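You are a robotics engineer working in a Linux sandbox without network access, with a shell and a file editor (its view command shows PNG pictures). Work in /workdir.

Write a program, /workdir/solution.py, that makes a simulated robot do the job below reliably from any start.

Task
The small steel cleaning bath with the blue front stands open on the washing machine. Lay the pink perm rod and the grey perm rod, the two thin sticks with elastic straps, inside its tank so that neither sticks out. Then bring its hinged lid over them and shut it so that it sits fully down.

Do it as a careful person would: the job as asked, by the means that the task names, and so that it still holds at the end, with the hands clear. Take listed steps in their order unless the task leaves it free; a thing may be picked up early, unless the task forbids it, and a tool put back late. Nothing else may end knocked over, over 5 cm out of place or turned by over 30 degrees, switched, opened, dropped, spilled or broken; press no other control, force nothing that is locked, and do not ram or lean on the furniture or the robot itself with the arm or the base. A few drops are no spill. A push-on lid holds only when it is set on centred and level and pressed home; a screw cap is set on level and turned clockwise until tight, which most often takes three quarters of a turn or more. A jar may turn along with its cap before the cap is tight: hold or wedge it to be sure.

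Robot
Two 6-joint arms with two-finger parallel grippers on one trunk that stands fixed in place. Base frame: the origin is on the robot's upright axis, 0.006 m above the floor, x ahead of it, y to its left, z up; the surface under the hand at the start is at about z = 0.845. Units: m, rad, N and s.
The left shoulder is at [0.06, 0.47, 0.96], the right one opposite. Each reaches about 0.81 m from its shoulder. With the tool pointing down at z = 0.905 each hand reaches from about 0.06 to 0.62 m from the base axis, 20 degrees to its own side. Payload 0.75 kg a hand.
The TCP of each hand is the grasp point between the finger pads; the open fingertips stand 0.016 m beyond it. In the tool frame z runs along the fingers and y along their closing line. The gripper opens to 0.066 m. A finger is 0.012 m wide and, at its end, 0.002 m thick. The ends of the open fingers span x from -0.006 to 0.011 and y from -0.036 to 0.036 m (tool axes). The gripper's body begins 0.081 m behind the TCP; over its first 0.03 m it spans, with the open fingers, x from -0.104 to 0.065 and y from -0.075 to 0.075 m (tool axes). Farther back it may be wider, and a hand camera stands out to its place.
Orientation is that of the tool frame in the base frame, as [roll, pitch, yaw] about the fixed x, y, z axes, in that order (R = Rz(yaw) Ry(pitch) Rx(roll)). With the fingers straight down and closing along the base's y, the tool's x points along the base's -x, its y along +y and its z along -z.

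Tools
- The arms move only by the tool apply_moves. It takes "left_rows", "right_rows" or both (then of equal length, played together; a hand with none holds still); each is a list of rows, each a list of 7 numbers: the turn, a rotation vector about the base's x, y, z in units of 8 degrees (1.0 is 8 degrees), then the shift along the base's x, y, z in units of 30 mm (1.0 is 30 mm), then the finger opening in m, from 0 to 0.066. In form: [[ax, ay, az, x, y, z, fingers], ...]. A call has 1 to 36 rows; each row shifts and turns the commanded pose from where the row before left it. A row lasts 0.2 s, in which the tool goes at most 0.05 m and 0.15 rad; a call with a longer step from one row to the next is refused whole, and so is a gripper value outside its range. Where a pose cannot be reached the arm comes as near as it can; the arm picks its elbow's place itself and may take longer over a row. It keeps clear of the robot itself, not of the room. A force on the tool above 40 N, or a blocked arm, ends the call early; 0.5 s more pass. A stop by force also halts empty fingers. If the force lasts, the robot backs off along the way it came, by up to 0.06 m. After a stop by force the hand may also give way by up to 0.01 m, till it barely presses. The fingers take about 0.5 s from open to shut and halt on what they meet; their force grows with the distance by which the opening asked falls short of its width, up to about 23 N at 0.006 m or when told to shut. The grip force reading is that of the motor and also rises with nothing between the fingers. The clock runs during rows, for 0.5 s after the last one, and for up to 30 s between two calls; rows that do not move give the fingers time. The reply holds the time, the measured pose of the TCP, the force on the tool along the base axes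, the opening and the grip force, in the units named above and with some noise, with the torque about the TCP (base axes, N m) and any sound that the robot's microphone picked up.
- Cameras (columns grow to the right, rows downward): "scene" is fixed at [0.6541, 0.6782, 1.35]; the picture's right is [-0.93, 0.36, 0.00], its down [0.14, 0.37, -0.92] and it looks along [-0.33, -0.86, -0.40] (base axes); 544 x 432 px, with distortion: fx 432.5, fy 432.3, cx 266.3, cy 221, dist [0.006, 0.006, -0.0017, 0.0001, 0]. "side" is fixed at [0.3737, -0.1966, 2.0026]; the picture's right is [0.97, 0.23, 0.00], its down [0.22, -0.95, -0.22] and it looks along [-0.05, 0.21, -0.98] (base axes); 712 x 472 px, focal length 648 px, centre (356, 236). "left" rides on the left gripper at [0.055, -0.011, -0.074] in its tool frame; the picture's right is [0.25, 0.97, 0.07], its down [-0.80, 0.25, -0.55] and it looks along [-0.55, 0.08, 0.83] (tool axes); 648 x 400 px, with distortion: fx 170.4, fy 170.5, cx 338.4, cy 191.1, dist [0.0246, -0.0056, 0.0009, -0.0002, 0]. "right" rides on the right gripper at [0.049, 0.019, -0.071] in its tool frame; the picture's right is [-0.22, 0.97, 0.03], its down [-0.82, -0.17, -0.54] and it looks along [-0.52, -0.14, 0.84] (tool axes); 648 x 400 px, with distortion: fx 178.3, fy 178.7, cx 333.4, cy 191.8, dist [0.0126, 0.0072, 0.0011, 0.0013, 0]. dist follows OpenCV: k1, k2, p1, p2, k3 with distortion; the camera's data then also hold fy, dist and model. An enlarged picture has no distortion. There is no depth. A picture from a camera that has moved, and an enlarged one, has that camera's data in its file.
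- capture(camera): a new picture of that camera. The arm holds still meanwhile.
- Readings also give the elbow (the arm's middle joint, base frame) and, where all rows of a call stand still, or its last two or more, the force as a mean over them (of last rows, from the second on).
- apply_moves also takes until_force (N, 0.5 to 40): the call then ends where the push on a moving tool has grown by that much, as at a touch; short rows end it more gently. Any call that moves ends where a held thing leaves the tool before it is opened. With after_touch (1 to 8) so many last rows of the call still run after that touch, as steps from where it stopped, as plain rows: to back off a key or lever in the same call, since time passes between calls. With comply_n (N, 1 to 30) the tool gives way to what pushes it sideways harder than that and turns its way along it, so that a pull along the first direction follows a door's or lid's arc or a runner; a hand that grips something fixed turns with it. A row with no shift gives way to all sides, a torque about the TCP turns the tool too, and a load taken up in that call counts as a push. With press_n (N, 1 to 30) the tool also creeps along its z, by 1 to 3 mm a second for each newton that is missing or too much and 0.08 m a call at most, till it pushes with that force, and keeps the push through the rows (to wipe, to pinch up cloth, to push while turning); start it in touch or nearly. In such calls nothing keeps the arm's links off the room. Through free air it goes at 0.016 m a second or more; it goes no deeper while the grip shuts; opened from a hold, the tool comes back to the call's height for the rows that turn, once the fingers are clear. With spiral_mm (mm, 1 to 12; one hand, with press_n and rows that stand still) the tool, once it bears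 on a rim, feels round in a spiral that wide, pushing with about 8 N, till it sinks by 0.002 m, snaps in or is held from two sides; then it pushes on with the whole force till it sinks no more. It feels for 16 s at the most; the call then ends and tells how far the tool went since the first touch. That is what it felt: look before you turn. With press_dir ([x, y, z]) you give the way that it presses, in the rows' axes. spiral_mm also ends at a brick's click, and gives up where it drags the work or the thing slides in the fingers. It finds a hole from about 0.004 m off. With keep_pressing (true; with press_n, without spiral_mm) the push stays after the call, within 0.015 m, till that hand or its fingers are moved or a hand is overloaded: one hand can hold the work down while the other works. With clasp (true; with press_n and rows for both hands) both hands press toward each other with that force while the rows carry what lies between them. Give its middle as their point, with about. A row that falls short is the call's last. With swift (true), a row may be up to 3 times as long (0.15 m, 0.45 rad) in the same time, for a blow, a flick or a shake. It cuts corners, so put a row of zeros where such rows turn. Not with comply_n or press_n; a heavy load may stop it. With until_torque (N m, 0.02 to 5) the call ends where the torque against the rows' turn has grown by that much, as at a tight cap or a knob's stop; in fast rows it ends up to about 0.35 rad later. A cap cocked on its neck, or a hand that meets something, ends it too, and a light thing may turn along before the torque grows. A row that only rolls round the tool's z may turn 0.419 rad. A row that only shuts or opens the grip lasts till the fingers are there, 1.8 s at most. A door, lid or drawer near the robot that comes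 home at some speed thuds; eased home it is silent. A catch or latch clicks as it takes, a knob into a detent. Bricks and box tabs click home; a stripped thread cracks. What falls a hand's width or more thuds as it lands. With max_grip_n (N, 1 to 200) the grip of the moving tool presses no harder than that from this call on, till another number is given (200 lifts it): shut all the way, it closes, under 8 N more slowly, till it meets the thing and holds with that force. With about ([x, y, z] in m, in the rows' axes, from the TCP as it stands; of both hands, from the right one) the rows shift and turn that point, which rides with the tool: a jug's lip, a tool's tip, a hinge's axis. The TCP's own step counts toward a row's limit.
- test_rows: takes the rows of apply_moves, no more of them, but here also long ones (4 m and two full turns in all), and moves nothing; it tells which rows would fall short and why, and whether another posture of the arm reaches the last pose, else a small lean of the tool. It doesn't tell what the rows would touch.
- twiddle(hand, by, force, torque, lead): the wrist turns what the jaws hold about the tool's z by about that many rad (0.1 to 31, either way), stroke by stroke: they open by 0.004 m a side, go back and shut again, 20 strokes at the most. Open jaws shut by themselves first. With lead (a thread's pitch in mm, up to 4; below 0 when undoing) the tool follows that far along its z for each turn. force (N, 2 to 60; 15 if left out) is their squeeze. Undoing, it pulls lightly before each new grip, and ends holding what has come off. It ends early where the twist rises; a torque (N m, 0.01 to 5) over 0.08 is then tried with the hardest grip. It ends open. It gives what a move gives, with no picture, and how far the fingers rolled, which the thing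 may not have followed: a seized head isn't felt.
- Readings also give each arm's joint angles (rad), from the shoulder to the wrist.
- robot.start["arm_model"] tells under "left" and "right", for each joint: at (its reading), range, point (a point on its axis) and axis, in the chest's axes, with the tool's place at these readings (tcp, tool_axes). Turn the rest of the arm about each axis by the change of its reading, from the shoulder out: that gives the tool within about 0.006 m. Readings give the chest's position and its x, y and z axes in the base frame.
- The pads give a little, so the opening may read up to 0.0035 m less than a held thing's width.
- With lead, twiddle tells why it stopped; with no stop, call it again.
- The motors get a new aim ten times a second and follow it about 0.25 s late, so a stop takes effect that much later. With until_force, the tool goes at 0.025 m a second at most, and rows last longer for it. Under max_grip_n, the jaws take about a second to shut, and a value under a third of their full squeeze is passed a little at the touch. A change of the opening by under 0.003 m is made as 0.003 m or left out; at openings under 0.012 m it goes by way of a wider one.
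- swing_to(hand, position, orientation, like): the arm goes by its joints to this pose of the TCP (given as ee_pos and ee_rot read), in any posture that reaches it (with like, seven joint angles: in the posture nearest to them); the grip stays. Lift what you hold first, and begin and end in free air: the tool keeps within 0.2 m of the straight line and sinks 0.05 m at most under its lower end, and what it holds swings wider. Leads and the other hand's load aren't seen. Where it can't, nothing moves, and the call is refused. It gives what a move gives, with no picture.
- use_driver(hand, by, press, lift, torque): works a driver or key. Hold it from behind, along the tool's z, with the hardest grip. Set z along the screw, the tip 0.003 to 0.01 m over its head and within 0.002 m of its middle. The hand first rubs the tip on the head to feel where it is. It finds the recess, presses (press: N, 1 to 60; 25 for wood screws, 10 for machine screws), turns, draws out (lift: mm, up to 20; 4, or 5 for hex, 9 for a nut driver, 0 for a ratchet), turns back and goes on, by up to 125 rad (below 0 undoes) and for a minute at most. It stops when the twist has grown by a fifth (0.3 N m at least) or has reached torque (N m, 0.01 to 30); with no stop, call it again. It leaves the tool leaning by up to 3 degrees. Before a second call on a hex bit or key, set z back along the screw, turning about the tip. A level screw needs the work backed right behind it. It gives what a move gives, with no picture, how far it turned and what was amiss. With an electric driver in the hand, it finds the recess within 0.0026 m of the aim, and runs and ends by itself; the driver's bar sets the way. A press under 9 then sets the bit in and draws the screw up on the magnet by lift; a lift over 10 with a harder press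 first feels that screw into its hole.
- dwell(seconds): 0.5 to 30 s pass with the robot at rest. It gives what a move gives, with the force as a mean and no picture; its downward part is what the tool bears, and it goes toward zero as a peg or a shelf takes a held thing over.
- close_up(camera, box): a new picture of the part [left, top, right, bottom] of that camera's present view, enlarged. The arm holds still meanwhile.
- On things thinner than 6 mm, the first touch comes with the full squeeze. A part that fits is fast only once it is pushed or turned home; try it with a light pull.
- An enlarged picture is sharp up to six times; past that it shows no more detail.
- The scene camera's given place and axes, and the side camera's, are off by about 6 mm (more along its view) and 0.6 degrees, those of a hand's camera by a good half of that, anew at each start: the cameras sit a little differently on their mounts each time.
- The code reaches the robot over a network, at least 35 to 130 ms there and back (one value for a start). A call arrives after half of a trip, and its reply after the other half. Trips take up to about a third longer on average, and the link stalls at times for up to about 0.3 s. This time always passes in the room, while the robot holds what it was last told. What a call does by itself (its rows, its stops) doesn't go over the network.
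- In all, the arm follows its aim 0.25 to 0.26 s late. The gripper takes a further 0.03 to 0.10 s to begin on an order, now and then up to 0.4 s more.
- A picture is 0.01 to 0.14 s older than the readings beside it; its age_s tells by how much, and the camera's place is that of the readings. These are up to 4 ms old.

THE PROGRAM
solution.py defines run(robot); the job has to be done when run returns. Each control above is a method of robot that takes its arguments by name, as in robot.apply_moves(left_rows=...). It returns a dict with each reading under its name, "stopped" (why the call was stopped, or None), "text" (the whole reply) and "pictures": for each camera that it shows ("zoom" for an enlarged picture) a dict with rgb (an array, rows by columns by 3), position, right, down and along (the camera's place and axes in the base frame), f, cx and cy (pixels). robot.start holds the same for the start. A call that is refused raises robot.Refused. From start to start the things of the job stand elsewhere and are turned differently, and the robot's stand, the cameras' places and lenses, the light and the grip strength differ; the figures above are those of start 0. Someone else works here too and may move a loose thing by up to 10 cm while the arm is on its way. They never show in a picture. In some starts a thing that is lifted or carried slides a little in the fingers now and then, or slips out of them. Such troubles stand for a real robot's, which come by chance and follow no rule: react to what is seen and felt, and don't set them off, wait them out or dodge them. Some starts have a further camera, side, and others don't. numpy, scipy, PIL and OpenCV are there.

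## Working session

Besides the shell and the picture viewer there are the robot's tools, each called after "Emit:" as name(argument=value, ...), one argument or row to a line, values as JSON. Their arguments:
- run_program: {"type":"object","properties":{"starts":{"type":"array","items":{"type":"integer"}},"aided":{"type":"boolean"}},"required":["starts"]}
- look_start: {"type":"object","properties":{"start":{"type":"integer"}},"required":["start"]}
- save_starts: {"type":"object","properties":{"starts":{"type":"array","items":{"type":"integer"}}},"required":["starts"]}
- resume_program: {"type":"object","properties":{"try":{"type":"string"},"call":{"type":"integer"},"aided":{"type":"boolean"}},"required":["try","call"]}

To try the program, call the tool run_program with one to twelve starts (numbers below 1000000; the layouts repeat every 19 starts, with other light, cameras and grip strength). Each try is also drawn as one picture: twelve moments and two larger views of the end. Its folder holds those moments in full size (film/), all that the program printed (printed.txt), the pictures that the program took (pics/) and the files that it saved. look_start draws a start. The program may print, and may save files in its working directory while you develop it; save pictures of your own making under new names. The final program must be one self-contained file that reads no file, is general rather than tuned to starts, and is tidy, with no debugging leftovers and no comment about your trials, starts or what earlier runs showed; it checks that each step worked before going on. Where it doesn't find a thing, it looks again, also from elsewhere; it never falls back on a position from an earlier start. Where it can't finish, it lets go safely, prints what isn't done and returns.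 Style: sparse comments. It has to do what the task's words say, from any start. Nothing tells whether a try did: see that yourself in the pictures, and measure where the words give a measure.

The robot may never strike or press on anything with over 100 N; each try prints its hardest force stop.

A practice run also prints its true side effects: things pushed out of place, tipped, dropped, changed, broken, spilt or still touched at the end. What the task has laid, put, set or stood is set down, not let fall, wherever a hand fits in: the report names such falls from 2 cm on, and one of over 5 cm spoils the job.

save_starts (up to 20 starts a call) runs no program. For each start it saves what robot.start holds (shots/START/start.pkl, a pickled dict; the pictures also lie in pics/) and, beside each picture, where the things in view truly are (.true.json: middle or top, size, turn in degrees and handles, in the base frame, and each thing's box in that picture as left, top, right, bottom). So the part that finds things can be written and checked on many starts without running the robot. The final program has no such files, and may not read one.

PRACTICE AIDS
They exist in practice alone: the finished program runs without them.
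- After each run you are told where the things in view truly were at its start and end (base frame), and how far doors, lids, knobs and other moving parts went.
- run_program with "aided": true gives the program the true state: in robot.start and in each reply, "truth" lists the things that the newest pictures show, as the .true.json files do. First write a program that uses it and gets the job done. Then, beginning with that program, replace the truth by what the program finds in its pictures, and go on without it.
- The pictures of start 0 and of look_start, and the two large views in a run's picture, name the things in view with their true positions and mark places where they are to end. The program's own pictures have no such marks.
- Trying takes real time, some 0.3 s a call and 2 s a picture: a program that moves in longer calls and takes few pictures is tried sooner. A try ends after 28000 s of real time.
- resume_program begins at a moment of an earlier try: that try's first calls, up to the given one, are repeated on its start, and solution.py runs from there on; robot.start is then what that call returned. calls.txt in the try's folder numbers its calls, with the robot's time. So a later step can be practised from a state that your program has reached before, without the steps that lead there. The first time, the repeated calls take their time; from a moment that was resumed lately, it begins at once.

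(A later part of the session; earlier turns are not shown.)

View /workdir/runs/025_start266721/film.png

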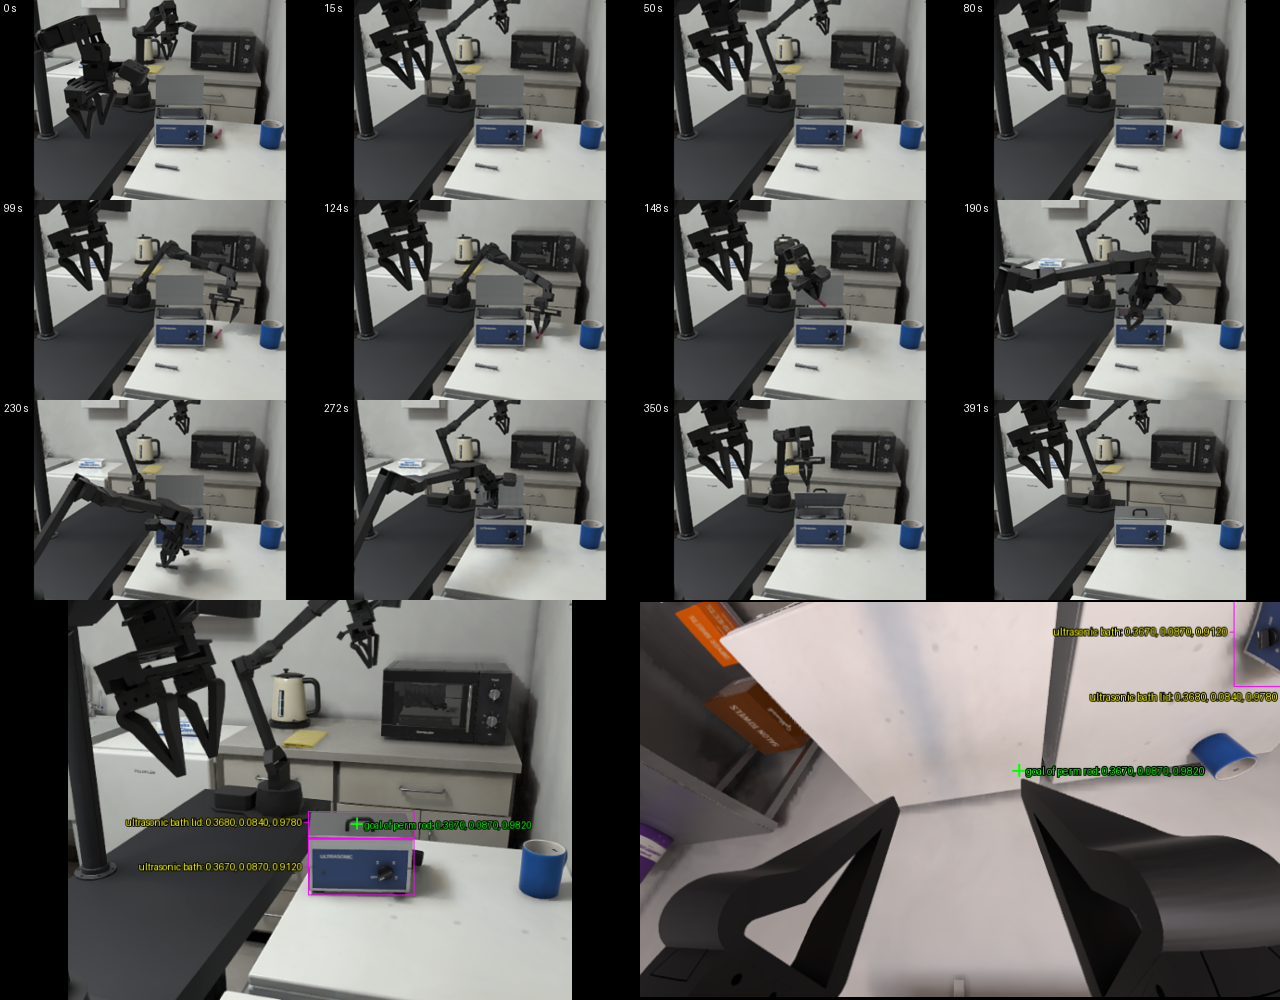

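```bash
cd /workdir && python - <<'E'
from PIL import Image
d='runs/025_start570871/pics/'
N=['006_zoom','008_zoom','011_zoom','017_zoom','033_zoom','035_zoom','038_zoom','044_zoom']
W=Image.new('RGB',(1440,520))
for k,n in enumerate(N):
    im=Image.open(d+n+'.png').convert('RGB'); im.thumbnail((360,260)); W.paste(im,(360*(k%4),260*(k//4)))
W.save('v/a.png')
E
cmp solution.py exp/final_024.py && cmp solution.py runs/025_start570871/solution.py && echo same
```

```text
same
```

View /workdir/v/a.png

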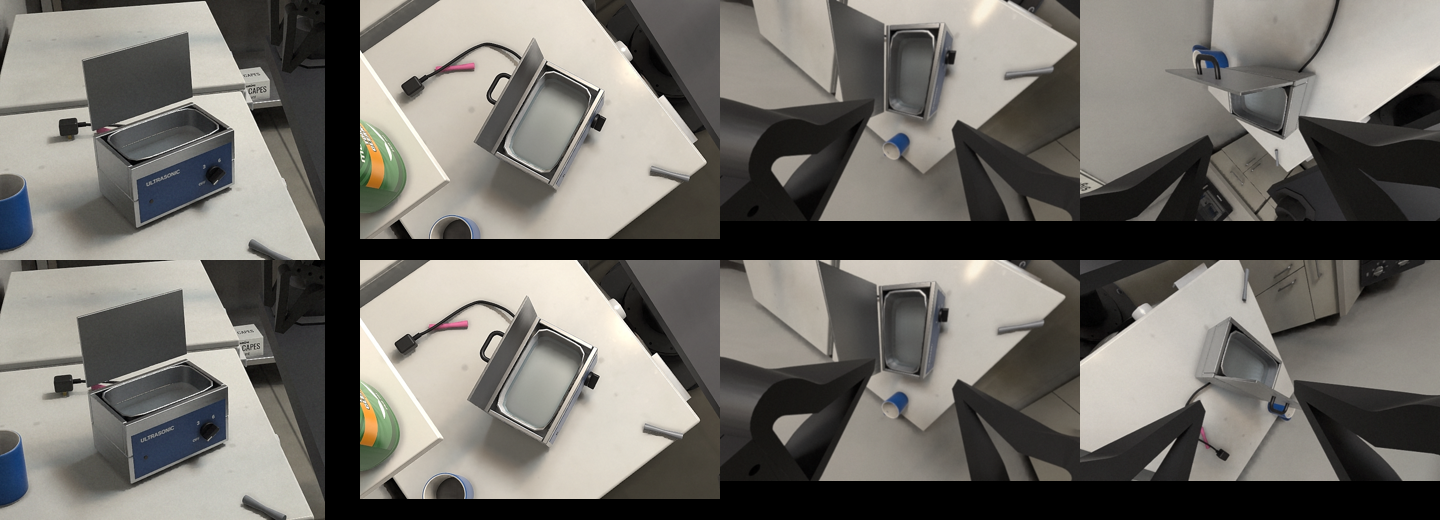

